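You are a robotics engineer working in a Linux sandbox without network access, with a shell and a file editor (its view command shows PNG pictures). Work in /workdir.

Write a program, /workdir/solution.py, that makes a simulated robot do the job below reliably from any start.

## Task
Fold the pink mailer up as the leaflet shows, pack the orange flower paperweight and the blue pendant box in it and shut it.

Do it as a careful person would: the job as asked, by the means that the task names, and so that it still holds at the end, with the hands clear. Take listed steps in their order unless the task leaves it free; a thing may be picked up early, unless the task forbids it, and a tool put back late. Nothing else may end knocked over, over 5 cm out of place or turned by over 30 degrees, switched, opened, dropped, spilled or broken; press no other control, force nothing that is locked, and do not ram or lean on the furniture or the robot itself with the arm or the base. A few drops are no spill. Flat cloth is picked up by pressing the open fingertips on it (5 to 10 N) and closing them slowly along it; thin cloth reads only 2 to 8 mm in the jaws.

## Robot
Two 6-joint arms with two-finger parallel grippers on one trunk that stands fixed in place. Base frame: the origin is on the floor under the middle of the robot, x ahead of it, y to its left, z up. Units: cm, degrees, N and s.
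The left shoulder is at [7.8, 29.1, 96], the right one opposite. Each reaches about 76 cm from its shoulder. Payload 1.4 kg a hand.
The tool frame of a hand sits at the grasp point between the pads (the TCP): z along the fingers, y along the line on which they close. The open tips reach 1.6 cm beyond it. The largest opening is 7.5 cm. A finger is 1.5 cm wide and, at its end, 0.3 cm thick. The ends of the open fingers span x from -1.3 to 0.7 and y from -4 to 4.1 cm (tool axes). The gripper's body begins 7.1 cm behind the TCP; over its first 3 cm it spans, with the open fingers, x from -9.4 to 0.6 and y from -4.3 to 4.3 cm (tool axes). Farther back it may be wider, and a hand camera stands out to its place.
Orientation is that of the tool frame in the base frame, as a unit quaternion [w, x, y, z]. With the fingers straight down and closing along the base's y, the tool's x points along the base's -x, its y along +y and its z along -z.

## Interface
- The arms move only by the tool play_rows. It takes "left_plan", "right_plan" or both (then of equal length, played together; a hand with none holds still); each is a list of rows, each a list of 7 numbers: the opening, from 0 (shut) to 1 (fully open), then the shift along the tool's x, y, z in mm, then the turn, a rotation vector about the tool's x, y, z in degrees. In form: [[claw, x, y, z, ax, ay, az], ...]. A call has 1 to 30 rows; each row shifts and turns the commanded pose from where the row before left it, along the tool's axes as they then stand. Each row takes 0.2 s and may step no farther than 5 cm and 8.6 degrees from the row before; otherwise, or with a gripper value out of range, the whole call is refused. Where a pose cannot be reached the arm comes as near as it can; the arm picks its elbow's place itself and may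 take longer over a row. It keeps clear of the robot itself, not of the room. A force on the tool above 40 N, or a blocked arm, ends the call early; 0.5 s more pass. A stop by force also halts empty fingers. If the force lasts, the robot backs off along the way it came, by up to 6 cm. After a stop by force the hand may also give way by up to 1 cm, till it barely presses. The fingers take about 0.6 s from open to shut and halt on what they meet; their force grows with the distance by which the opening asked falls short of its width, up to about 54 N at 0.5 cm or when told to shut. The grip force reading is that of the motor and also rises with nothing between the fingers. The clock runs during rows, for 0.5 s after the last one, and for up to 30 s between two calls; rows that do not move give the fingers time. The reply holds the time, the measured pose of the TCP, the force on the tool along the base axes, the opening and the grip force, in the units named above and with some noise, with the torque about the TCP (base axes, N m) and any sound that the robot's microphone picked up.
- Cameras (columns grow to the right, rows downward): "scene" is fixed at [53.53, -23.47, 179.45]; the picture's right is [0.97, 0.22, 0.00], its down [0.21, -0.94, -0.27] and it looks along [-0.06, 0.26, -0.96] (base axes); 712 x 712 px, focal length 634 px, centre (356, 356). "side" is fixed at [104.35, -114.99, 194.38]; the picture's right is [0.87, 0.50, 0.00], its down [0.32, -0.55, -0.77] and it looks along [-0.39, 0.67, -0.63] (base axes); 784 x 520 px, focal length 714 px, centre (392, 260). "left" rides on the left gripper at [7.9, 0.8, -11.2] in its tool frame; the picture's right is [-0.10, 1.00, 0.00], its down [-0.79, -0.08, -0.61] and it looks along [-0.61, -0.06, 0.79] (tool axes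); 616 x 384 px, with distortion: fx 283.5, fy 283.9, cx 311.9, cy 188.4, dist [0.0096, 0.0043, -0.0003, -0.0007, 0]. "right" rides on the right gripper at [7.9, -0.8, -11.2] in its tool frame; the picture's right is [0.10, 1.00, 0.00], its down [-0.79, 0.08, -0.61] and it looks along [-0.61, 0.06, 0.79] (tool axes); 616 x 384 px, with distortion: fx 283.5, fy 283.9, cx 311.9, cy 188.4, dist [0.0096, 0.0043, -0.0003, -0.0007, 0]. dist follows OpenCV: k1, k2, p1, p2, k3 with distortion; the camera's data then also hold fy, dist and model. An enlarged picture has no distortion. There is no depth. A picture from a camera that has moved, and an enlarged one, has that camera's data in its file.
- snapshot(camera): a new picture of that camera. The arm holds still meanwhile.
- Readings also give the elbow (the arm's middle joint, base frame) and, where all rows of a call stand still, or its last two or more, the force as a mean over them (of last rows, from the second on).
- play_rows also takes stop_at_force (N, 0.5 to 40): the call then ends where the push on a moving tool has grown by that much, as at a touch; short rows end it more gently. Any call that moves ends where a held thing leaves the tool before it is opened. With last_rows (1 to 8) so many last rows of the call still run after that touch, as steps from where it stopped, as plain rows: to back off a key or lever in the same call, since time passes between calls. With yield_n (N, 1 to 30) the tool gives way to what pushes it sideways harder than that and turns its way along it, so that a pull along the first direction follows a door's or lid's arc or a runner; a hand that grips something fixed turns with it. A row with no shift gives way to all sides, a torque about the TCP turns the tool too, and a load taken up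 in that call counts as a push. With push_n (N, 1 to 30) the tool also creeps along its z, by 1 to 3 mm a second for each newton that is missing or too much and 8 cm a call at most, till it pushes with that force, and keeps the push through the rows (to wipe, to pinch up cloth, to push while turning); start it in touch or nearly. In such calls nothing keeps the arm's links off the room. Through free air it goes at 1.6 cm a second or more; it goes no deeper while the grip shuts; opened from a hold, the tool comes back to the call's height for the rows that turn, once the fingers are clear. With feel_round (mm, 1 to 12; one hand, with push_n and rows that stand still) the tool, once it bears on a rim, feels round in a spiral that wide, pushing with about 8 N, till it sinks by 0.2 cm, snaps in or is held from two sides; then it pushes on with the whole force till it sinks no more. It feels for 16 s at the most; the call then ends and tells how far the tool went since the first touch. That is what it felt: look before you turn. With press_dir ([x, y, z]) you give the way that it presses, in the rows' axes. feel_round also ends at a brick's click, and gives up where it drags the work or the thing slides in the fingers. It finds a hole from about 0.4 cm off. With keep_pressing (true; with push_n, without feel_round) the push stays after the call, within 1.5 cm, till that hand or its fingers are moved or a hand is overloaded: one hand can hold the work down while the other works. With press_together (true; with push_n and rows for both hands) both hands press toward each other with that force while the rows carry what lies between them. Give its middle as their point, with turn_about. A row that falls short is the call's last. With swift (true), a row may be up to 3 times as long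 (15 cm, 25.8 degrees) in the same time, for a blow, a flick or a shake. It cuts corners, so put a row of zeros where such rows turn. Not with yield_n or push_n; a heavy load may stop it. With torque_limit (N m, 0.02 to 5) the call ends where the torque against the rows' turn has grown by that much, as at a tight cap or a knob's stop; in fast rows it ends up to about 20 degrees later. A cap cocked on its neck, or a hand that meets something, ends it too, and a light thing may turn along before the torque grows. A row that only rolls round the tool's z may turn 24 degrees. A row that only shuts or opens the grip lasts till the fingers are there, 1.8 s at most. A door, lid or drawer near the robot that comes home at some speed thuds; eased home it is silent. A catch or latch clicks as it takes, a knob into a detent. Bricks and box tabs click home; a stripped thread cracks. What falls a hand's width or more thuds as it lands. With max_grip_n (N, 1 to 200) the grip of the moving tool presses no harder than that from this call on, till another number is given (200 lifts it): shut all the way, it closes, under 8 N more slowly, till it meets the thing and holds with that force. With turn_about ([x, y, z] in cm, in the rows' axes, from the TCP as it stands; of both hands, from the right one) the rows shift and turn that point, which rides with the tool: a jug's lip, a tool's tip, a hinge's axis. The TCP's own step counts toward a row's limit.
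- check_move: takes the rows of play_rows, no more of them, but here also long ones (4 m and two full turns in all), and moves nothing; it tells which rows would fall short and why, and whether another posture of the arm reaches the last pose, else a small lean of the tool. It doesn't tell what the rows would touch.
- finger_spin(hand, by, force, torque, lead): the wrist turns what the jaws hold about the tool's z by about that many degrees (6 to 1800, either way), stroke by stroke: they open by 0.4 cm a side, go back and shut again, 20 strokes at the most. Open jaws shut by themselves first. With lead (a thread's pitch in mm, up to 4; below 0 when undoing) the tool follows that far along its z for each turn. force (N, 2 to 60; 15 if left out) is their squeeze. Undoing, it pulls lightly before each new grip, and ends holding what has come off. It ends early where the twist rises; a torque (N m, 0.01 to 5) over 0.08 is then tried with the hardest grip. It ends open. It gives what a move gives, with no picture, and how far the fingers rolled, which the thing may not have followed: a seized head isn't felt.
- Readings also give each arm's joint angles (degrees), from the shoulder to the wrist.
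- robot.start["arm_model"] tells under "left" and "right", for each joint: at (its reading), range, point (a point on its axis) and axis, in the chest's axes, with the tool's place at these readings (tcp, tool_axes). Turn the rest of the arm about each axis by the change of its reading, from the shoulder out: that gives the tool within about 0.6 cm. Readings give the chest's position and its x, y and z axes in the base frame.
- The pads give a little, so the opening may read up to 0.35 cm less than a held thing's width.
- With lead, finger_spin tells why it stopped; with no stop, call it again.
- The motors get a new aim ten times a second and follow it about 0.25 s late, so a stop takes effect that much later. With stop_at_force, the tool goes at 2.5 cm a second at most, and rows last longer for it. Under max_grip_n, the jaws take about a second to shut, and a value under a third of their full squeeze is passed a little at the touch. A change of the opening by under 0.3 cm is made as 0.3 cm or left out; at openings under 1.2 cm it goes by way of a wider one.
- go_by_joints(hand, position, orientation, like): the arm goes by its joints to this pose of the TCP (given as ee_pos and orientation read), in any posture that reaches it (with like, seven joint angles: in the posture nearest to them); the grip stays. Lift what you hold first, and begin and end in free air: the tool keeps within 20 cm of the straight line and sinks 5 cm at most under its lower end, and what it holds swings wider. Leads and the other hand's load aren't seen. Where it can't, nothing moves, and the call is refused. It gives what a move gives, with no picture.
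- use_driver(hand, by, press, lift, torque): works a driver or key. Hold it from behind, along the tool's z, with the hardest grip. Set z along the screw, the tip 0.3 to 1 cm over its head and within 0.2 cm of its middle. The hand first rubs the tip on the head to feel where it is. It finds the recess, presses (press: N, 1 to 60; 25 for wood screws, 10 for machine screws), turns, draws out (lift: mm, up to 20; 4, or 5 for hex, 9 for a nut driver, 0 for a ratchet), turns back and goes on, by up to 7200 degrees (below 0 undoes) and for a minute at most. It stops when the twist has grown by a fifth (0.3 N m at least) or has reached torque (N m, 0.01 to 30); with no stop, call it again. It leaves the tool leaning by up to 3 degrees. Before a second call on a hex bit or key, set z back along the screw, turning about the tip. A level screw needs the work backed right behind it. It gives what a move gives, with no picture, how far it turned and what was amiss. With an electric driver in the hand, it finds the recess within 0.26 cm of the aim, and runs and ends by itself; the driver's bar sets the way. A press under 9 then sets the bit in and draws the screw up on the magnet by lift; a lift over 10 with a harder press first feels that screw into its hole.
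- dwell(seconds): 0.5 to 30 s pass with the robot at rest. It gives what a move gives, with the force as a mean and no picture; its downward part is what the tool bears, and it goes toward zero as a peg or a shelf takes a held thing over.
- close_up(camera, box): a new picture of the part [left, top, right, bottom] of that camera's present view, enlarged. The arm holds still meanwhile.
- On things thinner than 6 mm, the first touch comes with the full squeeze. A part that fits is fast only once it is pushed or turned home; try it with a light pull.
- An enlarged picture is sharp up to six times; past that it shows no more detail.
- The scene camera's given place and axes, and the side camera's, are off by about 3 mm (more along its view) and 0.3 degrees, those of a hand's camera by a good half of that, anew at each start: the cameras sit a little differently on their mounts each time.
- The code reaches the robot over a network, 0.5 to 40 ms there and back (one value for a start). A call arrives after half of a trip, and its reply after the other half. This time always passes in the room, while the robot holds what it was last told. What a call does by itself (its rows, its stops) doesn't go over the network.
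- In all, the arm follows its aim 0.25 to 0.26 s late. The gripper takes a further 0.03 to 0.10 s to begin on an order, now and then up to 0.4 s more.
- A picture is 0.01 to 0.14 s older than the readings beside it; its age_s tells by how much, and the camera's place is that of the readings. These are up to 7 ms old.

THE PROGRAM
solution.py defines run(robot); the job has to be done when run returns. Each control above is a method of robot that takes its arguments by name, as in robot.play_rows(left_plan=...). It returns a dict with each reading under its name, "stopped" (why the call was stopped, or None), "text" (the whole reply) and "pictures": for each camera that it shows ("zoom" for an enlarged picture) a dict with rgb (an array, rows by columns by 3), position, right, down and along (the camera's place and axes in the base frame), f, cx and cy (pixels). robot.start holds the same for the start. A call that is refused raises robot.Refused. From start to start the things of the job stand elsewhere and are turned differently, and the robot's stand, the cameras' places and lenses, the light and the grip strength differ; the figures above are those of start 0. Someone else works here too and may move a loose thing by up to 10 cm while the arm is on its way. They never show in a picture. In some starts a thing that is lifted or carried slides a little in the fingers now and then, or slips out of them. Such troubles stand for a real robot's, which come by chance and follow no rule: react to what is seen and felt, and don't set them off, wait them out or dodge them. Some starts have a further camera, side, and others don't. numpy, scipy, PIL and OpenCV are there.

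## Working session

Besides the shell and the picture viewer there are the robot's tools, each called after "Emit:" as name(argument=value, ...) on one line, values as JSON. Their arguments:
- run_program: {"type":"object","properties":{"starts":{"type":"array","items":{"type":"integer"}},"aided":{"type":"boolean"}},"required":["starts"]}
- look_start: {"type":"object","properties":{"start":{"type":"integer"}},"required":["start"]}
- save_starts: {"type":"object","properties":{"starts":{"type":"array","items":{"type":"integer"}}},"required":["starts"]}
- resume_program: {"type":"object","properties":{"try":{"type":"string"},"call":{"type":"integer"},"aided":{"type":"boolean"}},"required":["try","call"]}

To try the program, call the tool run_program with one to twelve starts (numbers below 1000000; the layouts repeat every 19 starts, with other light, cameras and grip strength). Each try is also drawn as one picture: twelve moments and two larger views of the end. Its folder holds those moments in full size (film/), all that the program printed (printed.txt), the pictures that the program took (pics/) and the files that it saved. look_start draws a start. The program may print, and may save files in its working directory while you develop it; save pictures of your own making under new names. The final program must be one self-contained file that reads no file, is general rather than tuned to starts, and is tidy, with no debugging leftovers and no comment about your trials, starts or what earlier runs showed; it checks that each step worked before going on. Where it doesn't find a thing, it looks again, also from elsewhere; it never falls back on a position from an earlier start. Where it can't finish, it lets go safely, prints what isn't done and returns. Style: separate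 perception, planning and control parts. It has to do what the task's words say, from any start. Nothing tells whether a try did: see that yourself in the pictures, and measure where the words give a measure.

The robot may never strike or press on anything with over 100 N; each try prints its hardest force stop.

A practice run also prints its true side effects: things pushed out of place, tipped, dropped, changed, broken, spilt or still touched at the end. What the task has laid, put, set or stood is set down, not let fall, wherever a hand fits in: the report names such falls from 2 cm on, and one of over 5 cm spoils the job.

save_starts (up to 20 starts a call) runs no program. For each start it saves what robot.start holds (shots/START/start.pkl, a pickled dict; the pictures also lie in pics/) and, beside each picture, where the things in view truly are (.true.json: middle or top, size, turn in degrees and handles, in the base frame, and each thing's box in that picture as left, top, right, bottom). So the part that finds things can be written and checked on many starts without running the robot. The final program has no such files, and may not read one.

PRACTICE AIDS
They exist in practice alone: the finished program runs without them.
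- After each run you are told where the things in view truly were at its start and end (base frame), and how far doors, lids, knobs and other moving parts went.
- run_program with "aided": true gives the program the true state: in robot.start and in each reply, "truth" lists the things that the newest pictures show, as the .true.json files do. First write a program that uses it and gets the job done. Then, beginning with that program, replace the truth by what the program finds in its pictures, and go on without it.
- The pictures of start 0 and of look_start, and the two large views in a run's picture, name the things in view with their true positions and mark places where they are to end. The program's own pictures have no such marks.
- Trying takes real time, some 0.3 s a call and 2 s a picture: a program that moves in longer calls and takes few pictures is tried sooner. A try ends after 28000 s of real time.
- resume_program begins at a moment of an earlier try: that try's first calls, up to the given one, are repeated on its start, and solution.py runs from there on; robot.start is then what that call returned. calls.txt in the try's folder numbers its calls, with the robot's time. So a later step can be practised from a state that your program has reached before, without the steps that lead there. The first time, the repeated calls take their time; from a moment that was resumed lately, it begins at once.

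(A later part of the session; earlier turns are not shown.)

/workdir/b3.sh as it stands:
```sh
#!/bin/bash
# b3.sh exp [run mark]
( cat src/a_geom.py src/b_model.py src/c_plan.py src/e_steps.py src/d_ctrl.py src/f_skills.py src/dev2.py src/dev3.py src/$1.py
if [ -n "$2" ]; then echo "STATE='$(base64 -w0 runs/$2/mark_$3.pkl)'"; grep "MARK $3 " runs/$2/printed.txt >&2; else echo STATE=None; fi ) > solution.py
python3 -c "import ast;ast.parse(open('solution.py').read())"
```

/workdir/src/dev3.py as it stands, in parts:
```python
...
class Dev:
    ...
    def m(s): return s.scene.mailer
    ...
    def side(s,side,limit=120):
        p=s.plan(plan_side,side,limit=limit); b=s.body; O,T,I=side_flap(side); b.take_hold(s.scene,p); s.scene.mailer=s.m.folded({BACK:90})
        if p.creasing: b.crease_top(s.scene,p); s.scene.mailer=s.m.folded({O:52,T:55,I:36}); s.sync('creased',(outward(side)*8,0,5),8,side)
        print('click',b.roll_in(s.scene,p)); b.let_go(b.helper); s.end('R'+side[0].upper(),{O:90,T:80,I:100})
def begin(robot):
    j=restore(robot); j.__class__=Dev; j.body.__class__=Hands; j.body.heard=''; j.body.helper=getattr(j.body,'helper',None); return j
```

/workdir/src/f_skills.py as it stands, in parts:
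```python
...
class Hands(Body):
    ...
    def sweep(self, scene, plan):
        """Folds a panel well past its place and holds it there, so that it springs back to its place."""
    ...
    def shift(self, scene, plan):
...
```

```bash
cd /workdir && cat src/e_steps.py
```

```text
# ============================================================================ planning: ways to touch and hold

FRONT, BACK, LID, TUCK = "front wall", "back wall", "lid", "tuck flap"
BOTH_FINGERS = np.r_[FINGER_BALLS, FINGER_BALLS * [1, -1, 1, 1]]


def angle_between(a, b):
    return np.degrees(np.arccos(np.clip((a * b).sum(-1), -1, 1)))


def beyond(x, limit, width):
    return (np.maximum(x - limit, 0) / width) ** 2


def rise(R, way):
    """The angle by which a hand, from its tips to its wrist, runs along a way."""
    return 90 - angle_between(-R[..., 2], way)


def whichever(R):
    return np.zeros(len(R))


def upright(width):
    return lambda R: (angle_between(-R[..., 2], Z) / width) ** 2


def with_jaws(closing, pointing):
    """Both attitudes in which the jaws close along one way and point along another."""
    return np.array([np.c_[np.cross(y, pointing), y, pointing] for y in (closing, -closing)])


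def swung(attitudes, axis, angles):
    return (turn(axis, np.array(angles))[:, None] @ attitudes).reshape(-1, 3, 3)


def on_face(point, normal, gap=0.0):
    return lambda R: point + normal * (gap + tip_reach(R, normal))[..., None]


def outward(panel):
    """+1 for a panel of the right side, -1 for one of the left."""
    return 1 if panel.startswith("right") else -1


def side_flap(side):
    return side + " outer wall", side + " wall top", side + " inner wall"


def pushing(mailer, panel, u, v, also=()):
    """The station at which shut fingertips push on a panel's outer face."""
    origin, axes = mailer.frames()[panel]
    point, normal, sides = mailer.on(panel, u, v), -axes[:, 2], PANEL_SIDES[panel]

    def stand_off(R):
        local = (point + BOTH_FINGERS[:, :3] @ transpose(R) - origin) @ axes
        beside = np.maximum((local[..., :2] @ sides[:, :2].T + sides[:, 2]).max(-1), 0)
        bulge = BOTH_FINGERS[:, 3] ** 2 - beside**2
        return np.maximum(tip_reach(R, normal), np.where(bulge > 0, np.sqrt(np.abs(bulge)) + local[..., 2], -9).max(-1))

    def liking(R):
        return ((stand_off(R) - tip_reach(R, normal)) / 0.9) ** 2 + beyond(-rise(R, normal), -8, 25) + upright(55)(R)

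    place = lambda R: point + normal * (CARD / 2 + stand_off(R))[..., None]
    return Station(place, liking, mailer=mailer, touching=(panel, *also))


def round_the_edge(first, panel):
    """Stations that lead from beyond a panel's free edge to behind it."""
    axes = first.mailer.frames()[panel][1]
    behind, past = -1.1 * axes[:, 2], 2.5 * axes @ PANELS[panel][2]
    station = lambda shift, back, touching: Station(
        lambda R: first.place(R) + shift - back * R[..., 2], first.liking, mailer=first.mailer, touching=touching, steady=20)
    return [station(behind + past, 3, ()), station(behind + past, 0, ()), station(behind, 0, (panel,))]


def under_the_edge(mailer, panel, spots, liking, attitudes=None):
    """Stations that slide shut fingertips along the table under a raised edge."""
    return [Station(on_face(mailer.at(u, v), Z, height), liking, touching=(panel,), steady=20, attitudes=attitudes)
            for (u, v), height in zip(spots, (2.5, 0.15, 0.15))]


class Hold:
    """A way for the helping hand to keep the mailer in place: it presses with a force, or pinches."""

    def __init__(self, stations, attitudes=None, press=3.0, pinch=0.0):
        self.stations, self.attitudes, self.press, self.pinch = stations, attitudes, press, pinch


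def pressing_base(mailer, spots, states):
    holds = []
    for u, v in spots:
        above = Station(on_face(mailer.at(u, v, 2.5), Z, CARD), upright(38), touching=("base",))
        down = [Station(on_face(mailer.at(u, v), Z, CARD), upright(70), mailer=state, touching=("base",), steady=30) for state in states]
        holds.append(Hold([above, *down], press=19))
    return holds


def pinching(mailer, panel, spots, states, pointing=None, also=()):
    normal = mailer.facing(panel)
    pointing = -mailer.frames()[panel][1] @ PANELS[panel][2] if pointing is None else pointing
    attitudes = swung(with_jaws(normal, pointing), normal, range(-60, 61, 10))
    holds, touching = [], (panel, *also)
    for spot in spots:
        point = mailer.on(panel, *spot)
        stations = [Station(lambda R, point=point: point - 4.5 * R[..., 2], upright(45), 3, mailer, touching),
                    Station(point, whichever, 3, mailer, touching, steady=30)]
        stations += [Station(point, whichever, CARD, state, touching, steady=30) for state in states]
        holds.append(Hold(stations, attitudes, pinch=25))
    return holds


class Plan:
    """The poses of the working hand for one step, and of the helping hand if there is one."""

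    def __init__(self, cost, hand, poses, hold=None, hold_poses=None):
        self.cost, self.hand, self.poses, self.hold, self.hold_poses = cost, hand, poses, hold, hold_poses


RESTING = {hand: arm_balls(hand, REST, 0) for hand in SIDE}


def plan_alone(scene, hand, stations, attitudes=None):
    cost, poses, _ = Course(scene, hand, stations, attitudes).best(RESTING[OTHER[hand]], REST)
    return Plan(cost, hand, poses)


def plan_with_help(scene, hand, stations, holds, attitudes=None):
    work = Course(scene, hand, stations, attitudes)
    cost, poses, free = work.best()
    plans = [Plan(cost + 300, hand, poses)]
    for rank, hold in enumerate(holds):
        if cost + rank + 3 < min(plan.cost for plan in plans):
            helper = Course(scene, OTHER[hand], hold.stations, hold.attitudes)
            balls = helper.best(free[::max(1, len(free) // 4)], REST)[2]
            work_cost, poses, balls = work.best(balls[-1], REST)
            hold_cost, hold_poses, _ = helper.best(balls, REST)
            plans.append(Plan(work_cost + hold_cost + rank, hand, poses, hold, hold_poses))
    return cheapest(plans)


def cheapest(plans):
    return min(plans, key=lambda plan: plan.cost)


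# ============================================================================ planning: the steps

SPRING_BACK = 0.6  # the share of a fold that stays
STRADDLE_GAP = 7.4
FREE_EDGES = {FRONT: [(3, -10.37), (-3, -10.37)], "inner wall": [(19.88, -2.4), (19.88, 2.4)], "back ear": [(13.22, 7.3)]}


def plan_lift_edge(scene, panel, roll):
    """One fingertip stands behind a flat panel's crease, the other at its edge; the hand then rolls over the first."""
    mailer = scene.mailer
    out = mailer.axes @ PANELS[panel][2]
    along = np.cross(out, Z)
    attitudes = swung(with_jaws(out, -Z), out, range(-30, 31, 6))
    plans = []
    for u, v in FREE_EDGES[panel.replace("left ", "").replace("right ", "")]:
        foot = mailer.at(u * PANELS[panel][2][0] or u, v, CARD) - out * (STRADDLE_GAP - 0.5)

        def place(height, foot=foot):
            return lambda R: foot + R[..., 1] * np.sign(R[..., 1] @ out)[..., None] * STRADDLE_GAP / 2 + Z * (height + 0.55 * np.abs(R[..., 2, :1]))

        stations = [Station(place(height), lambda R: (R[..., 2, 0] / 0.3) ** 2, STRADDLE_GAP, touching=tuple(PANELS), steady=60, turned=turn(along, angle))
                    for height, angle in ((2.5, -2.5), (0, -2.5), (0, roll / 2), (0, roll), (3, roll))]
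        for hand in SIDE:
            plans.append(plan_alone(scene, hand, stations, attitudes))
            plans[-1].foot, plans[-1].along = foot, along
    return cheapest(plans)


def fold_angles(start, top, step):
    return np.linspace(start, top, int(np.ceil((top - start) / step)) + 1)


def as_sweep(plan, mailer, panel, angles, most):
    """Marks a plan as one whose last poses push a panel through these angles, with at most that force."""
    plan.panel, plan.angles, plan.most = panel, angles, most
    plan.ways = [mailer.folded({panel: angle}).facing(panel) for angle in angles]
    return plan


def plan_front_wall(scene, top):
    mailer = scene.mailer
    out, start = mailer.way(0, -1), mailer.folds[FRONT]
    angles = np.r_[fold_angles(start + 10, 125, 23), fold_angles(125, top, 12)[1:]]
    low = lambda R: beyond(-rise(R, out), -38, 5) + upright(60)(R) + (R[..., 0] @ out / 0.4) ** 2
    plans = []
    for hand, s in SIDE.items():
        u, stations = -2.7 * s, []
        for angle in angles:
            state = mailer.folded({FRONT: angle})
            normal = -state.facing(FRONT)
            way, least = (out, 14) if angle < 100 else (normal, 12)
            liking = low if angle < 35 else lambda R, way=way, least=least: beyond(-rise(R, way), -least, 8) + upright(50)(R)
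            seen = state.folded({FRONT: angle + 25}) if angle < 100 else state
            stations.append(Station(on_face(state.on(FRONT, u, -9.3), normal, CARD / 2), liking, mailer=seen, touching=(FRONT,)))
        entry = under_the_edge(mailer, FRONT, [(u, -12.5), (u, -11.8), (u, -9.3)], low)
        if start > 40:
            entry = round_the_edge(pushing(mailer, FRONT, u, -9.3), FRONT)
        holds = pressing_base(mailer, [(s * a, 2.5) for a in (1, 3, 5)], [mailer, mailer.folded({FRONT: top})])
        plans.append(plan_with_help(scene, hand, entry + stations, holds))
    return as_sweep(cheapest(plans), mailer, FRONT, angles, 15)


def about_back_crease(mailer, angle):
    return turn(mailer.way(1, 0), angle - mailer.folds[BACK])


def plan_back_wall(scene, ear, top):
    """The open jaws slide onto an ear that is a little raised, and turn the wall up by it."""
    mailer, s, slant = scene.mailer, outward(ear), 48
    held, wall = mailer.folded({ear: slant}), mailer.frames()[BACK][1]
    gap = np.clip((4.73 * sin(min(mailer.folds[ear], slant)) + 0.8) / cos(slant), 2.6, 4.5)
    depth = (0.2 + gap / 2 * cos(slant)) / sin(slant)
    grip = lambda state: state.on(ear, s * (EAR_U + depth), 7.4)
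    normal, touching, out = held.facing(ear), (ear, BACK), wall @ [s, 0, 0]
    attitudes = swung(with_jaws(normal, -held.frames()[ear][1] @ [s, 0, 0]), normal, range(-50, 51, 5))
    stations = [Station(grip(held) + 4.3 * out + 2.5 * wall[:, 2], whichever, gap, touching=touching),
                Station(grip(held) + 3.9 * out, whichever, gap, touching=touching, steady=50),
                Station(grip(held), whichever, gap, held, touching, steady=50)]
    states = [held.folded({BACK: angle}) for angle in fold_angles(mailer.folds[BACK], top, 16)[1:]]
    stations += [Station(grip(state), upright(120), CARD, state, touching, steady=50, turned=about_back_crease(mailer, state.folds[BACK])) for state in states]
    holds = pressing_base(mailer, [(-s * u, 0) for u in (1, 3.5, 6)], [mailer, states[-1]])
    return plan_with_help(scene, ear.split()[0], stations, holds, attitudes)


def plan_ear(scene, ear, top):
    mailer, s, is_front = scene.mailer, outward(ear), "front" in ear
    if is_front:  # the ear would jam on the base if its wall tipped inward
        mailer = mailer.folded({FRONT: 86})
        holds = pinching(mailer, FRONT, [(-s * u, -8.2) for u in (3, 5.5)], [mailer])
    else:
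        holds = pressing_base(mailer, [(-s * u, 0) for u in (2, 4, 6)], [mailer])
    angles = np.r_[mailer.folds[ear], fold_angles(mailer.folds[ear] + 10, top, 27)]
    height = lambda angle: (-1 if is_front else 1) * (HALF_DEPTH + np.interp(angle, [60, 150], [2.4, 1.6]))
    stations = [pushing(mailer.folded({ear: angle}), ear, s * 12.0, height(angle)) for angle in angles]
    plan = plan_with_help(scene, ear.split()[0], round_the_edge(stations[0], ear) + stations[1:], holds)
    return as_sweep(plan, mailer, ear, angles[1:], 4)


def propping(mailer, ear, states):
    """The hold that pinches a folded back ear and turns the back wall upright by it."""
    mailer, s, start = mailer.folded({ear: 90}), outward(ear), mailer.folds[BACK]
    grip = lambda angle: mailer.folded({BACK: angle}).on(ear, s * 11.1, 7.6)
    touching, across = (ear, ear.replace("back", "front")), mailer.way(1, 0)
    stations = [Station(lambda R: grip(start) - 4.5 * R[..., 2], whichever, 3, mailer, touching), Station(grip(start), whichever, 3, mailer, touching, steady=50)]
    steps = [(angle, force, mailer.folded({BACK: min(angle, 90)})) for angle, force in zip(np.linspace(start, 93, 4)[1:], (6, 12, 15))]
    for angle, force, state in steps + [(93, 15, state) for state in states]:
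        stations.append(Station(grip(angle), whichever, CARD, state, touching, -force * Z, 50, about_back_crease(mailer, angle)))
    return Hold(stations, swung(with_jaws(across, -Z), across, range(-20, 31, 4)), press=2, pinch=28)


def crease_top_stations(mailer, side):
    """Shut fingers raise a side flap from under its edge, and end lying across the top of its outer wall."""
    s, (outer, top, inner), v = outward(side), side_flap(side), -1
    out = mailer.way(s, 0)
    touching = (outer, top, inner, side + " front ear", side + " back ear")
    leaning = lambda lean: swung(swung(with_jaws(out, -Z), np.cross(Z, out), [lean]), Z, range(-36, 37, 6))
    liking = lambda R: (R[..., 0] @ out / 0.4) ** 2
    station = lambda place, lean, state: Station(place, liking, 0, state, touching, steady=3, attitudes=leaning(lean))
    stations = [station(mailer.at(s * u, v, height), 42, mailer) for u, height in ((21.3, 2.7), (21, 0.35), (18.4, 0.35))]
    for folds, reach, lean in (((12, 8, 36), 2.8, 45), ((32, 8, 38), 2.7, 55), ((55, 8, 36), 2.6, 65), ((78, 7, 33), 2.6, 75), ((90, 10, 45), 2.4, 80), ((90, 12, 58), 2.2, 83)):
        state = mailer.folded(dict(zip((outer, top, inner), folds)))
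        stations.append(station(on_face(state.on(inner, s * (INNER_U + reach), v), -state.facing(inner), CARD / 2), lean, state))
    stations.append(station(mailer.at(s * 7.1, v, 6.6), 83, mailer.folded({outer: 90, top: 17, inner: 75})))
    stations.append(station(mailer.at(s * 6.8, v, 5.9), 80, mailer.folded({outer: 90, top: 90, inner: 40})))
    return stations


def roll_stations(mailer, side):
    """Open jaws take a creased side flap between them, stand its outer wall up and swing its inner wall down."""
    s, (outer, top, inner) = outward(side), side_flap(side)
    out = mailer.way(s, 0)
    touching = (outer, top, inner, side + " front ear", side + " back ear")
    forward_leans = swung(with_jaws(out, -Z), mailer.way(1, 0), range(0, 45, 3))
    inward = lambda tilt: Z * sin(tilt) - out * cos(tilt)

    def station(place, tilt, gap, state, load):
        attitudes = swung(forward_leans, np.cross(Z, out), [tilt])
        return Station(place, lambda R: (R[..., 2, 0] / 0.9) ** 2, gap, state, touching, load, 3, attitudes=attitudes)

    stations, start = [], mailer.folds[outer]
    for angle, reach, spare, force in ((start, 7.5, 0.9, 0), (start, 3.8, 0.8, 0), (start / 2 + 45, 3.8, 0, 2), (90, 3.7, 0, 3.5)):
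        state = mailer.folded({outer: angle})
        outer_tip = state.on(outer, s * (WALL_U + reach), 0, -CARD / 2 - spare)
        stations.append(station(outer_tip + inward(38) * FULL_GAP / 2, 38, FULL_GAP, state, force * state.facing(outer)))
    for swing, reach, tilt in ((88, 3.8, 32), (115, 3.7, 20), (135, 3.6, 10), (150, 3.5, 4), (163, 3.4, 0)):
        state = mailer.folded({outer: 90, top: 0.55 * swing, inner: 0.45 * swing})
        inner_tip = state.on(inner, s * (INNER_U + reach), 0, -CARD)
        gap = (WALL_U + CARD / 2 - (inner_tip - mailer.origin) @ out) / cos(tilt)
        stations.append(station(inner_tip - inward(tilt) * gap / 2, tilt, gap, state, -3 * out - 1.5 * Z))
    state = mailer.folded({outer: 90, top: 80, inner: 100})
    return stations + [station(mailer.at(s * u, 0, 2.4), tilt, 1.5, state, -1.5 * out) for u, tilt in ((8.4, 0), (8.15, -12))]


def plan_side(scene, side):
    """Creases a side flap's top unless that is done, and rolls the flap in."""
    outer, top, inner = side_flap(side)
    s, mailer = outward(side), scene.mailer
    standing = mailer.folded({BACK: 90})
    first = crease_top_stations(standing, side) if mailer.folds[top] < 30 else []
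    second = roll_stations(standing.folded({outer: 52, top: 55, inner: 36}) if first else standing, side)
    second[0].steady = 0
    states = [station.mailer for station in second[3:8:2]]
    if mailer.folds[BACK] < 80:
        holds = [propping(mailer, OTHER[side] + " back ear", states)]
    else:
        holds = pressing_base(mailer, [(-s * u, v) for u, v in ((2, -1), (4.5, -1), (4.5, -3))], states)
    plan = plan_with_help(scene, side, first + second, holds)
    plan.creasing, plan.rolling, plan.rocking = plan.poses[:len(first)], plan.poses[len(first):-2], plan.poses[-2:]
    return plan


def plan_tuck_flap(scene, top):
    mailer = scene.mailer
    angles = np.r_[mailer.folds[TUCK], fold_angles(mailer.folds[TUCK] + 10, top, 22)]
    plans = []
    for hand in SIDE:
        s, wing = outward(hand), OTHER[hand] + " lid wing"
        stations = [pushing(mailer.folded({TUCK: angle}), TUCK, s * 3.5, TUCK_V + 3.2) for angle in angles]
        holds = pinching(mailer, LID, [(-s * 6.3, 15.5)], [stations[0].mailer, stations[-1].mailer], mailer.way(s, 0), (wing,))
        plans.append(plan_with_help(scene, hand, round_the_edge(stations[0], TUCK) + stations[1:], holds))
    return as_sweep(cheapest(plans), mailer, TUCK, angles[1:], 10)


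def plan_wing(scene, wing, top):
    mailer, s = scene.mailer, outward(wing)
    angles = np.r_[mailer.folds[wing], fold_angles(mailer.folds[wing] + 10, top, 27)]
    stations = [pushing(mailer.folded({wing: angle}), wing, s * (WING_U + 2.9), LID_V + 4) for angle in angles]
    holds = pinching(mailer, FRONT, [(-s * u, -8.2) for u in (3, 5.5)], [mailer])
    plan = plan_with_help(scene, wing.split()[0], round_the_edge(stations[0], wing) + stations[1:], holds)
    return as_sweep(plan, mailer, wing, angles[1:], 7)


def plan_shift(scene, goal):
    """One hand takes the mailer to another place by its front wall."""
    mailer = scene.mailer
    states = [Mailer(mailer.origin + t * (goal.origin - mailer.origin), mailer.yaw + t * wrap(goal.yaw - mailer.yaw), mailer.folds) for t in (1 / 3, 2 / 3, 1)]
    plans = []
    for u in (-3, 3):
        hold = pinching(mailer, FRONT, [(u, -8.3)], [])[0]
        stations = hold.stations + [Station(state.on(FRONT, u, -8.3), whichever, CARD, state, (FRONT,), steady=30, turned=turn(Z, state.yaw - mailer.yaw)) for state in states]
        plans += [plan_alone(scene, hand, stations, hold.attitudes) for hand in SIDE]
    return cheapest(plans)
```

```bash
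cd /workdir && cat src/d_ctrl.py src/f_skills.py
```

```text
# ============================================================================ control


class Arm:
    """Turns aims into rows, making up for the joints' offsets, friction and give."""

    def __init__(self, hand, reading):
        self.hand, self.offset, self.rub = hand, np.zeros(6), np.zeros(6)
        self.read(reading)
        self.restart(self.gap)

    def read(self, reading):
        R = Rotation.from_quat(np.roll(reading[self.hand + "_orientation"], -1)).as_matrix()
        self.read_pose = reading[self.hand + "_ee_pos"] + R @ TIP, R
        self.read_joints = inverse(self.hand, *self.read_pose)[0]
        self.gap = reading[self.hand + "_finger_gap"]
        self.grip = reading[self.hand + "_gripper_force"]
        self.force = np.array(reading[self.hand + "_ft_force"])

    def restart(self, gap):
        """The command has become the measured pose."""
        self.command = self.read_pose
        self.aim = Pose(*self.pose, gap)

    @property
    def joints(self):
        return self.read_joints + self.offset

    @property
    def pose(self):
        return forward(self.hand, self.joints)

    @property
    def tip(self):
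        return self.pose[0]

    @property
    def aim_joints(self):
        return inverse(self.hand, self.aim.tip, self.aim.R)[0]

    def balls(self):
        return arm_balls(self.hand, self.aim_joints, self.aim.gap)

    def rows_to_joints(self, q, gap):
        tip, R = forward(self.hand, q)
        rows = []
        while True:
            now, axes = self.command
            shift = axes.T @ ((tip - R @ TIP) - (now - axes @ TIP))
            twist = rot_log(axes.T @ R)
            share = 1 / max(np.linalg.norm(shift) / 4.95, np.linalg.norm(twist) / 8.5, 1)
            turned = axes @ rot_exp(twist * share)
            self.command = now - axes @ TIP + axes @ shift * share + turned @ TIP, turned
            rows.append([float(x) for x in (np.clip(gap / FULL_GAP, 0, 1), *shift * share * 10, *twist * share)])
            if share == 1:
                return rows

    def deflection(self, pose):
        """Joint angles of a pose, and by how much its load bends the joints."""
        q = inverse(self.hand, pose.tip, pose.R)[0]
        torque = jacobian(self.hand, q).T @ np.r_[np.degrees(pose.load[:3]), pose.load[3:]] / 100
        return q, np.degrees(torque / JOINT_STIFFNESS)

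    def compliance(self):
        """The fingertips' give, in cm for a newton."""
        J = np.degrees(jacobian(self.hand, self.aim_joints)[:3])
        return J @ (J / JOINT_STIFFNESS).T / 100

    def rows_to(self, pose):
        (q, bend), (q_before, bend_before) = self.deflection(pose), self.deflection(self.aim)
        self.rub = np.clip(self.rub + (q - q_before + 0.3 * (bend - bend_before)) / 0.12, -1, 1)
        self.aim = pose
        return self.rows_to_joints(q - self.offset + JOINT_FRICTION * self.rub + bend, pose.gap)

    def rows_along(self, poses, step=3.0, swing=6.0):
        rows = []
        for pose in poses:
            a = self.aim
            twist = rot_log(a.R.T @ pose.R)
            count = max(np.linalg.norm(pose.tip - a.tip) / step, np.linalg.norm(twist) / swing, np.linalg.norm((pose.load - a.load)[:3]) / 4, 1)
            for t in np.linspace(0, 1, int(np.ceil(count - 1e-6)) + 1)[1:]:
                rows += self.rows_to(Pose(a.tip + t * (pose.tip - a.tip), a.R @ rot_exp(t * twist), pose.gap, a.load + t * (pose.load - a.load)))
        return rows

    def rows_through(self, postures, gap):
        rows = []
        for q in postures:
            start = self.aim_joints
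            tips, R = forward(self.hand, np.linspace(start, q, 9))
            travel = np.linalg.norm(np.diff(tips, axis=0), axis=1).max() / 4.2
            swing = np.linalg.norm(rot_log(transpose(R[:-1]) @ R[1:]), axis=1).max() / 7.6
            for between in np.linspace(start, q, int(8 * max(travel, swing)) + 2)[1:]:
                rows += self.rows_to(Pose(*forward(self.hand, between), gap))
        return rows

    def rows_to_trim(self):
        """A nudge that takes each joint the last bit through its friction."""
        error = self.aim_joints - self.joints
        command, way = inverse(self.hand, *self.command)[0], np.sign(error)
        held = np.maximum((command - self.read_joints) * way, 0.7 * JOINT_FRICTION)
        off = np.abs(error) > [0.08, 0.1, 0.1, 0.2, 0.2, 0.5]
        self.rub = np.where(off, way, self.rub)
        return self.rows_to_joints(np.where(off, self.read_joints + error + way * held, command), self.aim.gap)


class Body:
    """Both arms, and the calls that move them."""

    def __init__(self, robot):
        self.robot, self.heard = robot, ""
        self.arms = {hand: Arm(hand, robot.start) for hand in SIDE}

    def note(self, reading):
        self.heard += "".join(line for line in reading["text"].splitlines() if line.startswith("heard"))
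        for arm in self.arms.values():
            if arm.hand + "_ee_pos" in reading:
                arm.read(reading)
        return reading

    def play(self, plans, **options):
        """Plays rows; tells whether they ran to their end."""
        count = max(map(len, plans.values()))
        plans = {hand: rows + [[rows[-1][0], 0, 0, 0, 0, 0, 0]] * (count - len(rows)) for hand, rows in plans.items()}
        for first in range(0, count, 30):
            reply = self.note(self.robot.play_rows(**{hand + "_plan": rows[first:first + 30] for hand, rows in plans.items()}, **options))
            if reply["stopped"] or "out of reach" in reply["text"]:
                for hand in plans:
                    self.arms[hand].restart(self.arms[hand].aim.gap)
                return False
        return True

    def move(self, hand, poses, step=3.0, swing=6.0, **options):
        return self.play({hand: self.arms[hand].rows_along(poses, step, swing)}, **options)

    def trim(self, hand, tolerance=0.12, tries=2):
        arm = self.arms[hand]
        for _ in range(tries):
            if np.linalg.norm(arm.tip - arm.aim.tip) > tolerance:
                self.play({hand: arm.rows_to_trim()})

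    def travel(self, scene, hand, pose):
        """Takes a hand through free air to a pose."""
        arm = self.arms[hand]
        goal = inverse(hand, pose.tip, pose.R)[0]
        way = plan_transit(scene, hand, arm.aim_joints, goal, max(pose.gap, min(arm.gap, 3)), self.arms[OTHER[hand]].balls())
        return self.play({hand: arm.rows_through(way, pose.gap)})

    def rest(self, scene, hand):
        return self.travel(scene, hand, Pose(*forward(hand, REST), self.arms[hand].aim.gap))

    def wait(self, seconds):
        self.note(self.robot.dwell(seconds=seconds))


# ============================================================================ control: skills


class Hands(Body):
    """Carries out plans."""

    def __init__(self, robot):
        super().__init__(robot)
        self.helper = None

    def take_hold(self, scene, plan):
        hand, hold, poses = OTHER[plan.hand], plan.hold, plan.hold_poses
        self.travel(scene, hand, poses[0])
        self.move(hand, poses[1:2], step=1.2)
        if hold.pinch:
            self.move(hand, [poses[1].but(gap=0)] * 3, max_grip_n=hold.pinch)
            if not 0.05 < self.arms[hand].gap < 0.7:
                raise Stuck("the helping hand missed the card")
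        turning = [pose.but(gap=0) for pose in poses[2:5] if pose.load.any()]
        self.move(hand, [poses[1].but(gap=0, load=-hold.press * Z), *turning], step=0.6, swing=3)
        self.helper = hand

    def let_go(self, hand, gap=3.0, back=4.5):
        """Unloads a hand, opens it if it grips, and draws it back."""
        arm = self.arms[hand]
        pose = arm.aim.but(load=NO_LOAD)
        self.helper = None if hand == self.helper else self.helper
        if arm.gap > 0.12 and arm.grip > 3 and gap:
            self.move(hand, [pose] + [pose.but(gap=gap)] * 3, max_grip_n=200)
            pose = pose.but(gap=gap)
        self.move(hand, [pose, pose.but(-back * pose.R[:, 2])], step=1.5)

    def work(self, hand, poses, step=1.0, swing=4.0, share=1.0, **options):
        """Moves the working hand while the helping one takes up its sideways push."""
        if not self.helper:
            return self.move(hand, poses, step, swing, **options)
        arm, helper = self.arms[hand], self.arms[self.helper]
        held = helper.aim
        for attempt in (poses, poses[-1:]):
            rows, helper_rows = [], []
            for pose in attempt:
                part = arm.rows_along([pose], step, swing)
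                loads = np.linspace(helper.aim.load, np.r_[-share * pose.load[:2], held.load[2:]], len(part) + 1)[1:]
                rows += part
                helper_rows += [row for load in loads for row in helper.rows_to(held.but(load=load))]
            if self.play({hand: rows, self.helper: helper_rows}, **options):
                return True
        return False

    def steer(self, hand, poses, most, tolerance=0.3, tries=2, step=1.0):
        """Leads the fingertips through poses, pushing harder, up to a limit, where they lag behind."""
        arm, extra = self.arms[hand], np.zeros(3)
        for pose in poses:
            for _ in range(tries + 2 * (pose is poses[-1])):
                load = pose.load[:3] + extra
                load *= min(1, most / max(np.linalg.norm(load), 1e-6))
                self.work(hand, [pose.but(load=load)], step)
                lag = pose.tip - arm.tip
                extra = load - pose.load[:3] + 0.7 * np.linalg.solve(arm.compliance() + 0.08 * np.eye(3), lag)
                if np.linalg.norm(lag) < tolerance:
                    break

    def lift_edge(self, scene, plan, roll, press=26, grip=20):
        hand, low = plan.hand, plan.poses[1]
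        down = -press * Z

        def rolled(angle, share=1.0):
            T = turn(plan.along, angle)
            tip = plan.foot + T @ (low.tip - plan.foot)
            return Pose(tip, T @ low.R, 0, np.r_[down, share * np.cross(plan.foot - tip, down)])

        self.travel(scene, hand, plan.poses[0])
        self.move(hand, [low.but(0.4 * Z), low.but(0.4 * Z)], step=1)
        self.trim(hand)
        self.move(hand, [low.but(load=-4 * Z), low.but(load=down)], step=1)
        self.move(hand, [low.but(gap=0, load=down)] * 3, max_grip_n=grip)
        self.move(hand, [rolled(0, share) for share in (0.3, 0.6, 0.8, 1)] + [rolled(angle) for angle in np.arange(2.5, roll + 2.6, 2.5)])
        self.wait(3)
        last = self.arms[hand].aim.but(gap=FULL_GAP)
        self.move(hand, [last] * 3, max_grip_n=200)
        self.move(hand, [last.but(load=NO_LOAD), plan.poses[-1].but(gap=FULL_GAP)], step=1.5)

    def sweep(self, scene, plan):
        """Folds a panel well past its place and holds it there, so that it springs back to its place."""
        hand, entry = plan.hand, len(plan.poses) - len(plan.angles)
        pushes = [pose.but(load=0.2 * plan.most * way) for pose, way in zip(plan.poses[entry:], plan.ways)]
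        self.take_hold(scene, plan)
        self.travel(scene, hand, plan.poses[0])
        self.move(hand, plan.poses[1:entry], step=0.9)
        self.steer(hand, pushes, plan.most, tolerance=0.35, tries=1, step=1.2)
        self.wait(10)
        clear = np.abs(plan.angles - (SPRING_BACK * plan.angles[-1] - 22)).argmin()
        back = plan.poses[entry + clear:-1][::-1]
        self.work(hand, [*back, back[-1].but(-0.5 * plan.ways[clear] - 5 * back[-1].R[:, 2])], step=1.5)
        self.let_go(self.helper)

    def turn_by_ear(self, scene, plan):
        hand, poses = plan.hand, plan.poses
        self.take_hold(scene, plan)
        self.travel(scene, hand, poses[0])
        self.move(hand, poses[1:3], step=0.9)
        self.move(hand, [poses[2].but(gap=0)] * 3, max_grip_n=28)
        if self.arms[hand].gap > 0.05:
            self.work(hand, [pose.but(gap=0) for pose in poses[3:]], step=0.6, swing=3)
            self.wait(10)
            self.work(hand, [pose.but(gap=0) for pose in poses[-2:-4:-1]], step=0.6, swing=3)
        self.let_go(hand, poses[0].gap)
        self.let_go(self.helper)

    def crease_top(self, scene, plan):
        hand, poses = plan.hand, plan.creasing
        inward = -scene.mailer.way(outward(hand), 0)
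        self.travel(scene, hand, poses[0])
        self.move(hand, poses[1:3], step=1)
        self.steer(hand, poses[3:-1], 5)
        presses = [poses[-2].but(load=side * inward - down * Z) for down, side in ((6, 3), (12, 6), (18, 9), (24, 10), (28, 8))]
        self.work(hand, [pose for press in presses for pose in (press, press)] + [poses[-1].but(load=3 * inward - 26 * Z)], share=0.7)
        self.wait(10)
        last = poses[-1]
        self.work(hand, [last, last.but(2 * Z), last.but(3 * Z - 4 * last.R[:, 2])])

    def roll_in(self, scene, plan):
        """Rolls a creased side flap in and rocks the jaws on it; tells whether its tab clicked home."""
        hand = plan.hand
        self.travel(scene, hand, plan.rolling[0])
        self.trim(hand)
        self.steer(hand, plan.rolling[1:], 6, step=0.6)
        self.heard = ""
        for grip in (7, 9, 9, 12, 15, 20):
            for pose in plan.rocking:
                if "click" not in self.heard:
                    self.work(hand, [pose.but(gap=0)] * 3, swing=2, max_grip_n=grip)
        self.work(hand, [plan.rocking[0].but(gap=0, load=NO_LOAD)], swing=2)
        self.let_go(hand)
        return "click" in self.heard

    def shift(self, scene, plan):
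        hand, poses = plan.hand, plan.poses
        self.travel(scene, hand, poses[0])
        self.move(hand, poses[1:2], step=1.5)
        self.move(hand, [poses[1].but(gap=0)] * 3, max_grip_n=20)
        if self.arms[hand].gap > 0.05:
            self.move(hand, [pose.but(gap=0) for pose in poses[2:]], step=2, swing=5)
        self.let_go(hand)
```

```bash
cd /workdir && cat src/dev2.py src/dev3.py src/e40.py; cat tools/off.py
```

```text
import base64, zlib, pickle, sys, io
np.set_printoptions(precision=2,suppress=True,linewidth=200)
class Counted:
    def __init__(s,robot,n=0,T=None): s.robot=robot; s.n=n; s.start=robot.start; s.Refused=robot.Refused; s.T=T or {}; s.take(robot.start); s.t=0
    def take(s,r):
        for t in r.get('truth',[]): s.T[t['name'].replace('pink mailer ','')]=t
        s.t=r.get('time_s',0)
    def __getattr__(s,name):
        def call(**kw):
            s.n+=1; r=getattr(s.robot,name)(**kw); s.take(r)
            if name in('play_rows','dwell','go_by_joints'):
                ex=[l[:200] for l in r['text'].split('\n') if not l.startswith(('left_','right_','chest','time_s','left joints','right joints','stops so far'))]
                if ex: print('TEXT',s.n,ex)
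            return r
        return call
class Pk(pickle.Pickler):
    def persistent_id(s,o): return 'robot' if isinstance(o,Counted) else None
    def reducer_override(s,o):
        if isinstance(o,np.ndarray) and o.size>30000: return np.zeros,(o.shape,o.dtype)
        if type(o).__name__ in globals() and type(o) is globals()[type(o).__name__] and hasattr(o,'__dict__') and type(o).__module__==Pk.__module__: return getattr,(Ref(type(o).__name__),'obj'),o.__dict__
        return NotImplemented
class Ref:
    def __init__(s,n): s.n=n
def _dump(o):
    class P(Pk):
        def persistent_id(s,o): return 'robot' if isinstance(o,Counted) else ('new',o.n) if isinstance(o,Ref) else None
    f=io.BytesIO(); P(f).dump(o); return f.getvalue()
def _load(data,robot):
    class H: pass
    class U(pickle.Unpickler):
        def persistent_load(s,k):
            if k=='robot': return robot
            h=H(); h.obj=object.__new__(globals()[k[1]]); return h
    return U(io.BytesIO(data)).load()
def mark(job,name):
    r=job.body.robot; job.body.reading=None
    open(f'mark_{name}.pkl','wb').write(zlib.compress(pickle.dumps((r.n,r.T,_dump(job))))); print('MARK',name,'call',r.n,'t',r.t)
def restore(robot):
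    n,T,d=pickle.loads(zlib.decompress(base64.b64decode(STATE))); return _load(d,Counted(robot,n,T))
def true_mailer(r):
    m=r.T['pink mailer']; return Mailer(m['centre'],m['yaw'],{k:t['now'] for k,t in r.T.items() if 'now' in t})
SHORT=lambda k:''.join(w[0].upper() for w in k.split())
def short(f): return ' '.join(f'{SHORT(k)}={v:.0f}' for k,v in f.items() if abs(v)>.9)

class Lab: pass
def proj(p,P):
    d=np.asarray(P,float)-p['position']; z=d@p['along']
    return np.stack([p['cx']+p['f']*(d@p['right'])/z,p['cy']+p.get('fy',p['f'])*(d@p['down'])/z],-1)
class Dev:
    @property
    def m(s): return s.scene.mailer
    @property
    def r(s): return s.body.robot
    def zoom(s,cam,P,half):
        c=dict(s.cams[cam])
        if cam in SIDE:
            tip,R=s.body.arms[cam].pose; y=SIDE[cam]
            c.update(position=tip+R@(np.array([7.9,.8*y,-11.2])-TIP),right=R@[-.1*y,1,0],down=R@[-.79,-.08*y,-.61],along=R@[-.61,-.06*y,.79])
        u=proj(c,P); r=half*c['f']/((np.asarray(P)-c['position'])@c['along']); H,W=c['rgb'].shape[:2]
        return s.r.close_up(camera=cam,box=[int(max(0,u[0]-r)),int(max(0,u[1]-r)),int(min(W,u[0]+r)),int(min(H,u[1]+r))])['pictures']['zoom']
    def sync(s,tag='',P=(0,3,3),half=22,cam='scene'):
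        s.zoom(cam,s.m.at(*P),half); t=true_mailer(s.r); print(tag,'| moved',((t.origin-s.m.origin)@s.m.axes)[:2],t.yaw-s.m.yaw,'tilt',s.r.T['pink mailer']['tilt'],short(t.folds)); return t
    def look(s,tag=''): s.scene.mailer=s.sync(tag)
    def loc(s,h): return (s.body.arms[h].tip-s.m.origin)@s.m.axes
    def descr(s,poses):
        out=[]
        for p in poses:
            f=-p.R[:,2]@s.m.axes; x=p.R[:,0]@s.m.axes; out.append(f'{angle_between(f,Z):.0f}@{np.degrees(np.arctan2(f[1],f[0])):.0f}/x{np.degrees(np.arctan2(x[1],x[0])):.0f}')
        return ' '.join(out)
    def plan(s,f,*a,limit=90):
        p=f(s.scene,*a); print(f.__name__,a if f is not plan_shift else '',p.hand,round(p.cost,1),s.descr(p.poses[::3]),'|',s.descr(p.hold_poses[-1:]) if p.hold else ''); assert p.cost<limit; return p
    def end(s,tag,folds):
        s.scene.mailer=s.m.folded(folds)
        for h in SIDE:
            if np.abs(s.body.arms[h].aim_joints-REST).max()>1: s.body.rest(s.scene,h)
        s.look(tag); mark(s,tag)
    def lift(s,panel,roll=40): s.body.lift_edge(s.scene,s.plan(plan_lift_edge,panel,roll),roll); s.end('L'+SHORT(panel),{panel:16})
    def sweep(s,f,*a,**k): p=s.plan(f,*a,**k); s.body.sweep(s.scene,p); s.end(SHORT(p.panel),{p.panel:.6*a[-1]})
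    def shift(s,xy,yaw):
        g=Mailer(xy,yaw,s.m.folds); s.body.shift(s.scene,s.plan(plan_shift,g)); s.scene.mailer=g; s.end('S',{})
    def back(s,ear,top): s.body.turn_by_ear(s.scene,s.plan(plan_back_wall,ear,top)); s.end('K%d'%top,{BACK:.58*top,ear:28})
    def side(s,side,limit=120):
        p=s.plan(plan_side,side,limit=limit); b=s.body; O,T,I=side_flap(side); b.take_hold(s.scene,p); s.scene.mailer=s.m.folded({BACK:90})
        if p.creasing: b.crease_top(s.scene,p); s.scene.mailer=s.m.folded({O:52,T:55,I:36}); s.sync('creased',(outward(side)*8,0,5),8,side)
        print('click',b.roll_in(s.scene,p)); b.let_go(b.helper); s.end('R'+side[0].upper(),{O:90,T:80,I:100})
def begin(robot):
    j=restore(robot); j.__class__=Dev; j.body.__class__=Hands; j.body.heard=''; j.body.helper=getattr(j.body,'helper',None); return j
def run(robot):
    j=begin(robot); b=j.body; print(j.m.origin,j.m.yaw,j.scene.things.keys())
    j.scene.things['board']=Block((-11,-6.5,0),(11,6.5,3.3),np.array([56,-15,74]),turn(Z,35))
    for h in SIDE: b.rest(j.scene,h)
    j.lift(FRONT,42); j.sweep(plan_front_wall,157); j.shift((39,12),-88)
    j.lift('left back ear',36); j.back('left back ear',52); j.back('left back ear',88)
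    j.lift('left inner wall',40); j.lift('right inner wall',40)
"""offline: exec solution.py with a kinematic stand-in robot"""
import pickle,sys,numpy as np,time,os
os.chdir('/tmp'); G={'__name__':'sol'}
import types; mod=types.ModuleType('sol'); sys.modules['sol']=mod; G=mod.__dict__
exec(compile(open('/workdir/solution.py').read(),'solution.py','exec'),G)
class Fake:
    Refused=RuntimeError
    def __init__(s): s.start=pickle.load(open('/workdir/shots/9/start.pkl','rb')); s.start['truth']=[]
    def __getattr__(s,n):
        def f(**kw):
            for h in('left','right'):
                if h+'_plan' in kw: assert 0<len(kw[h+'_plan'])<=30
            return {'stopped':None,'text':'','pictures':{**s.start['pictures'],'zoom':s.start['pictures']['scene']}}
        return f
def play(self,plans,**o):
    for h in plans:
        a=self.arms[h]; a.read_joints=a.aim_joints-a.offset; a.read_pose=G['forward'](h,a.read_joints); a.gap=max(a.aim.gap,.3); a.grip=20*(a.aim.gap==0 and 'max_grip_n' in o or a.aim.gap==0 and a.grip>0)
    return True
G['Body'].play=play
if 'Dev' in G: G['Dev'].sync=lambda s,*a,**k:s.m; G['mark']=lambda *a:None
if __name__=='__main__':
    t=time.time(); G['run'](Fake()); print('cpu',round(time.time()-t,1))
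```

Emit:
resume_program(try="021_start9", call=41, aided=true)

```text
start 9: the program ran to its end; ended at 329 s after 109 calls; force stops 0; side effects: none; picture: runs/065_start9/film.png
truly, at the start (base frame, cm): pink mailer middle [41.8, 21.4, 74.1], turned -86.0 degrees; orange flower paperweight middle [52.8, -17.4, 76.2], turned -56.0 degrees; pink mailer inside top [42.2, 21.4, 74.3], turned -86.0 degrees; blue pendant box middle [61.5, -11.5, 76.1], turned -51.0 degrees; pink mailer front wall middle [34.1, 20.8, 74.1], turned to 0.0 degrees (shut 90.0, open 0.0); pink mailer left front ear middle [33.4, 31.5, 74.1], turned to -0.0 degrees (shut 90.0, open 0.0); pink mailer right front ear middle [35.0, 10.1, 74.1], turned to -0.0 degrees (shut 90.0, open 0.0); pink mailer left outer wall middle [41.0, 32.8, 74.1], turned to -0.0 degrees (shut 90.0, open 0.0); pink mailer right outer wall middle [42.7, 9.9, 74.1], turned to -0.0 degrees (shut 90.0, open 0.0); pink mailer left wall top middle [40.8, 35.8, 74.1], turned to -0.0 degrees (shut 90.0, open 0.0); pink mailer back wall middle [49.6, 21.9, 74.1], turned to -0.0 degrees (shut 90.0, open 0.0); pink mailer left inner wall middle [40.6, 38.7, 74.1], turned to -0.0 degrees (shut 90.0, open 0.0); pink mailer right wall top middle [42.9, 6.9, 74.1], turned to -0.0 degrees (shut 90.0, open 0.0); pink mailer left back ear middle [48.7, 32.6, 74.1], turned to 0.0 degrees (shut 90.0, open 0.0); pink mailer right back ear middle [50.3, 11.2, 74.1], turned to 0.0 degrees (shut 90.0, open 0.0); pink mailer right inner wall middle [43.1, 4.0, 74.1], turned to -0.0 degrees (shut 90.0, open 0.0)
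truly, at the end (base frame, cm): pink mailer middle [39.1, 12.8, 74.2], turned -88.0 degrees; orange flower paperweight middle [52.8, -17.4, 76.2], turned -56.0 degrees; pink mailer inside top [39.5, 12.8, 74.3], turned -88.0 degrees; blue pendant box middle [61.5, -11.5, 76.1], turned -51.0 degrees; pink mailer left front ear middle [32.9, 23.2, 76.6], turned to -15.5 degrees (shut 90.0, open 0.0); pink mailer left lid wing middle [51.7, 22.9, 81.0], turned to 0.2 degrees (shut 90.0, open 0.0); pink mailer left inner wall middle [38.6, 30.0, 75.0], turned to 20.2 degrees (shut 90.0, open 0.0); pink mailer left back ear middle [45.1, 23.5, 76.6], turned to 26.7 degrees (shut 90.0, open 0.0); pink mailer left wall top middle [38.7, 27.3, 74.2], turned to -0.2 degrees (shut 90.0, open 0.0); pink mailer left outer wall middle [38.8, 24.3, 74.2], turned to 0.0 degrees (shut 90.0, open 0.0); pink mailer front wall middle [33.9, 12.6, 76.8], turned to 87.0 degrees (shut 90.0, open 0.0); pink mailer tuck flap middle [57.4, 13.4, 85.8], turned to -0.0 degrees (shut 90.0, open 0.0); pink mailer lid middle [52.0, 13.3, 81.0], turned to 0.0 degrees (shut 90.0, open 0.0); pink mailer back wall middle [46.3, 13.1, 75.9], turned to 41.6 degrees (shut 90.0, open 0.0)
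truly, parts that move: pink mailer front wall turns from 90 (shut) to 0 (open) degrees: 0 at the start, 0 to 148 on the way, 87 at the end; pink mailer left front ear turns from 90 (shut) to 0 (open) degrees: -0 at the start, -33 to -0 on the way, -15.5 at the end; pink mailer right front ear turns from 90 (shut) to 0 (open) degrees: -0 at the start, -33 to -0 on the way, -15.5 at the end; pink mailer left outer wall turns from 90 (shut) to 0 (open) degrees: -0 at the start, -0.1 to 0.2 on the way, 0 at the end; pink mailer right outer wall turns from 90 (shut) to 0 (open) degrees: -0 at the start, -0.1 to 1.3 on the way, 0 at the end; pink mailer left wall top turns from 90 (shut) to 0 (open) degrees: -0 at the start, -0.5 to 0.7 on the way, -0.2 at the end; pink mailer back wall turns from 90 (shut) to 0 (open) degrees: -0 at the start, -0 to 82.5 on the way, 41.6 at the end; pink mailer left inner wall turns from 90 (shut) to 0 (open) degrees: -0 at the start, -0.1 to 43.8 on the way, 20.2 at the end
[43.8 14.  74. ] -80.0 dict_keys(['board'])
plan_lift_edge ('front wall', 42) left 16.1 30@-176/x179 50@131/x-159 | 
LFW | moved [0.01 0.61] 1.0 tilt 0 FW=19
MARK LFW call 55 t 0
plan_front_wall (157,) right 10.1 40@-75/x3 40@-75/x3 32@-72/x3 32@-72/x3 | 24@135/x-29
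FW | moved [0. 0.] 0.0 tilt 0 FW=88 RFE=-16 LFE=-16
MARK FW call 77 t 0
plan_shift  left 0.4 2@-90/x-180 2@-96/x174 | 
S | moved [-0.47  0.82] 1.0 tilt 0 FW=87 RFE=-16 LFE=-16
MARK S call 85 t 0
plan_lift_edge ('left back ear', 36) left 1.3 6@-113/x-90 36@-10/x-94 | 
LLBE | moved [ 0.48 -0.33] -2.0 tilt 0 FW=87 RFE=-16 LFE=-16 LBE=14
MARK LLBE call 97 t 0
plan_back_wall ('left back ear', 52) left 7.1 42@173/x-93 42@-173/x-93 58@-142/x-95 | 24@-45/x-61
K52 | moved [0. 0.] 0.0 tilt 0 FW=87 BW=26 RFE=-16 LFE=-16 LBE=27
MARK K52 call 112 t 0
plan_back_wall ('left back ear', 88) left 24.3 37@164/x-110 36@-175/x-110 54@-133/x-130 | 16@-30/x31
K88 | moved [-0.  -0.2] 1.0 tilt 0 FW=87 BW=44 RFE=-16 ROW=1 LFE=-16 LBE=27
MARK K88 call 127 t 0
plan_lift_edge ('left inner wall', 40) left 0.7 2@-180/x-90 40@-0/x-90 | 
LLIW | moved [0.71 0.18] 1.0 tilt 0 FW=87 BW=42 RFE=-16 LFE=-16 LBE=27 LIW=20
MARK LLIW call 139 t 0
plan_lift_edge ('right inner wall', 40) left 5.7 18@-82/x-91 43@-153/x-78 | 
LRIW | moved [-1.52 -0.32] -1.0 tilt 0 FW=87 BW=42 RFE=-16 RIW=19 LFE=-16 LBE=27 LIW=20
MARK LRIW call 150 t 0
```

```bash
cd /workdir
cat > src/e41.py <<'E'
def run(robot):
    j=begin(robot); b=j.body; print(j.m.origin,j.m.yaw)
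    for ear in ('left front ear','right front ear','left back ear','right back ear'): j.sweep(plan_ear,ear,152)
    j.shift((42,17),-90)
    j.side('right'); j.side('left')
E
./b3.sh e41 065_start9 LRIW && python3 tools/off.py
```

```text
[39.1 12.8 74. ] -88.0
plan_ear ('left front ear', 152) left 10.9 16@-120/x-30 16@-120/x-30 16@-150/x-31 16@180/x-31 | 40@-5/x3
TEXT 151 ['']
plan_ear ('right front ear', 152) right 5.1 8@-45/x-120 8@-45/x-120 8@-0/x-120 16@-0/x-119 | 40@-175/x177
TEXT 152 ['']
plan_ear ('left back ear', 152) left 11.0 32@162/x3 32@162/x3 16@180/x-0 | 24@-0/x-118
TEXT 153 ['']
plan_ear ('right back ear', 152) right 130.3 48@-0/x-69 48@-0/x-69 24@-23/x-63 24@-23/x-63 | 16@-120/x-59MARK LRIW call 150 t 0
Traceback (most recent call last):
  File "/workdir/tools/off.py", line 22, in <module>
    t=time.time(); G['run'](Fake()); print('cpu',round(time.time()-t,1))
                   ~~~~~~~~^^^^^^^^
  File "solution.py", line 1163, in run
    for ear in ('left front ear','right front ear','left back ear','right back ear'): j.sweep(plan_ear,ear,152)
                                                                                      ~~~~~~~^^^^^^^^^^^^^^^^^^
  File "solution.py", line 1151, in sweep
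    def sweep(s,f,*a,**k): p=s.plan(f,*a,**k); s.body.sweep(s.scene,p); s.end(SHORT(p.panel),{p.panel:.6*a[-1]})
                             ~~~~~~^^^^^^^^^^
  File "solution.py", line 1144, in plan
    p=f(s.scene,*a); print(f.__name__,a if f is not plan_shift else '',p.hand,round(p.cost,1),s.descr(p.poses[::3]),'|',s.descr(p.hold_poses[-1:]) if p.hold else ''); assert p.cost<limit; return p
                                                                                                                                                                              ^^^^^^^^^^^^
AssertionError
```

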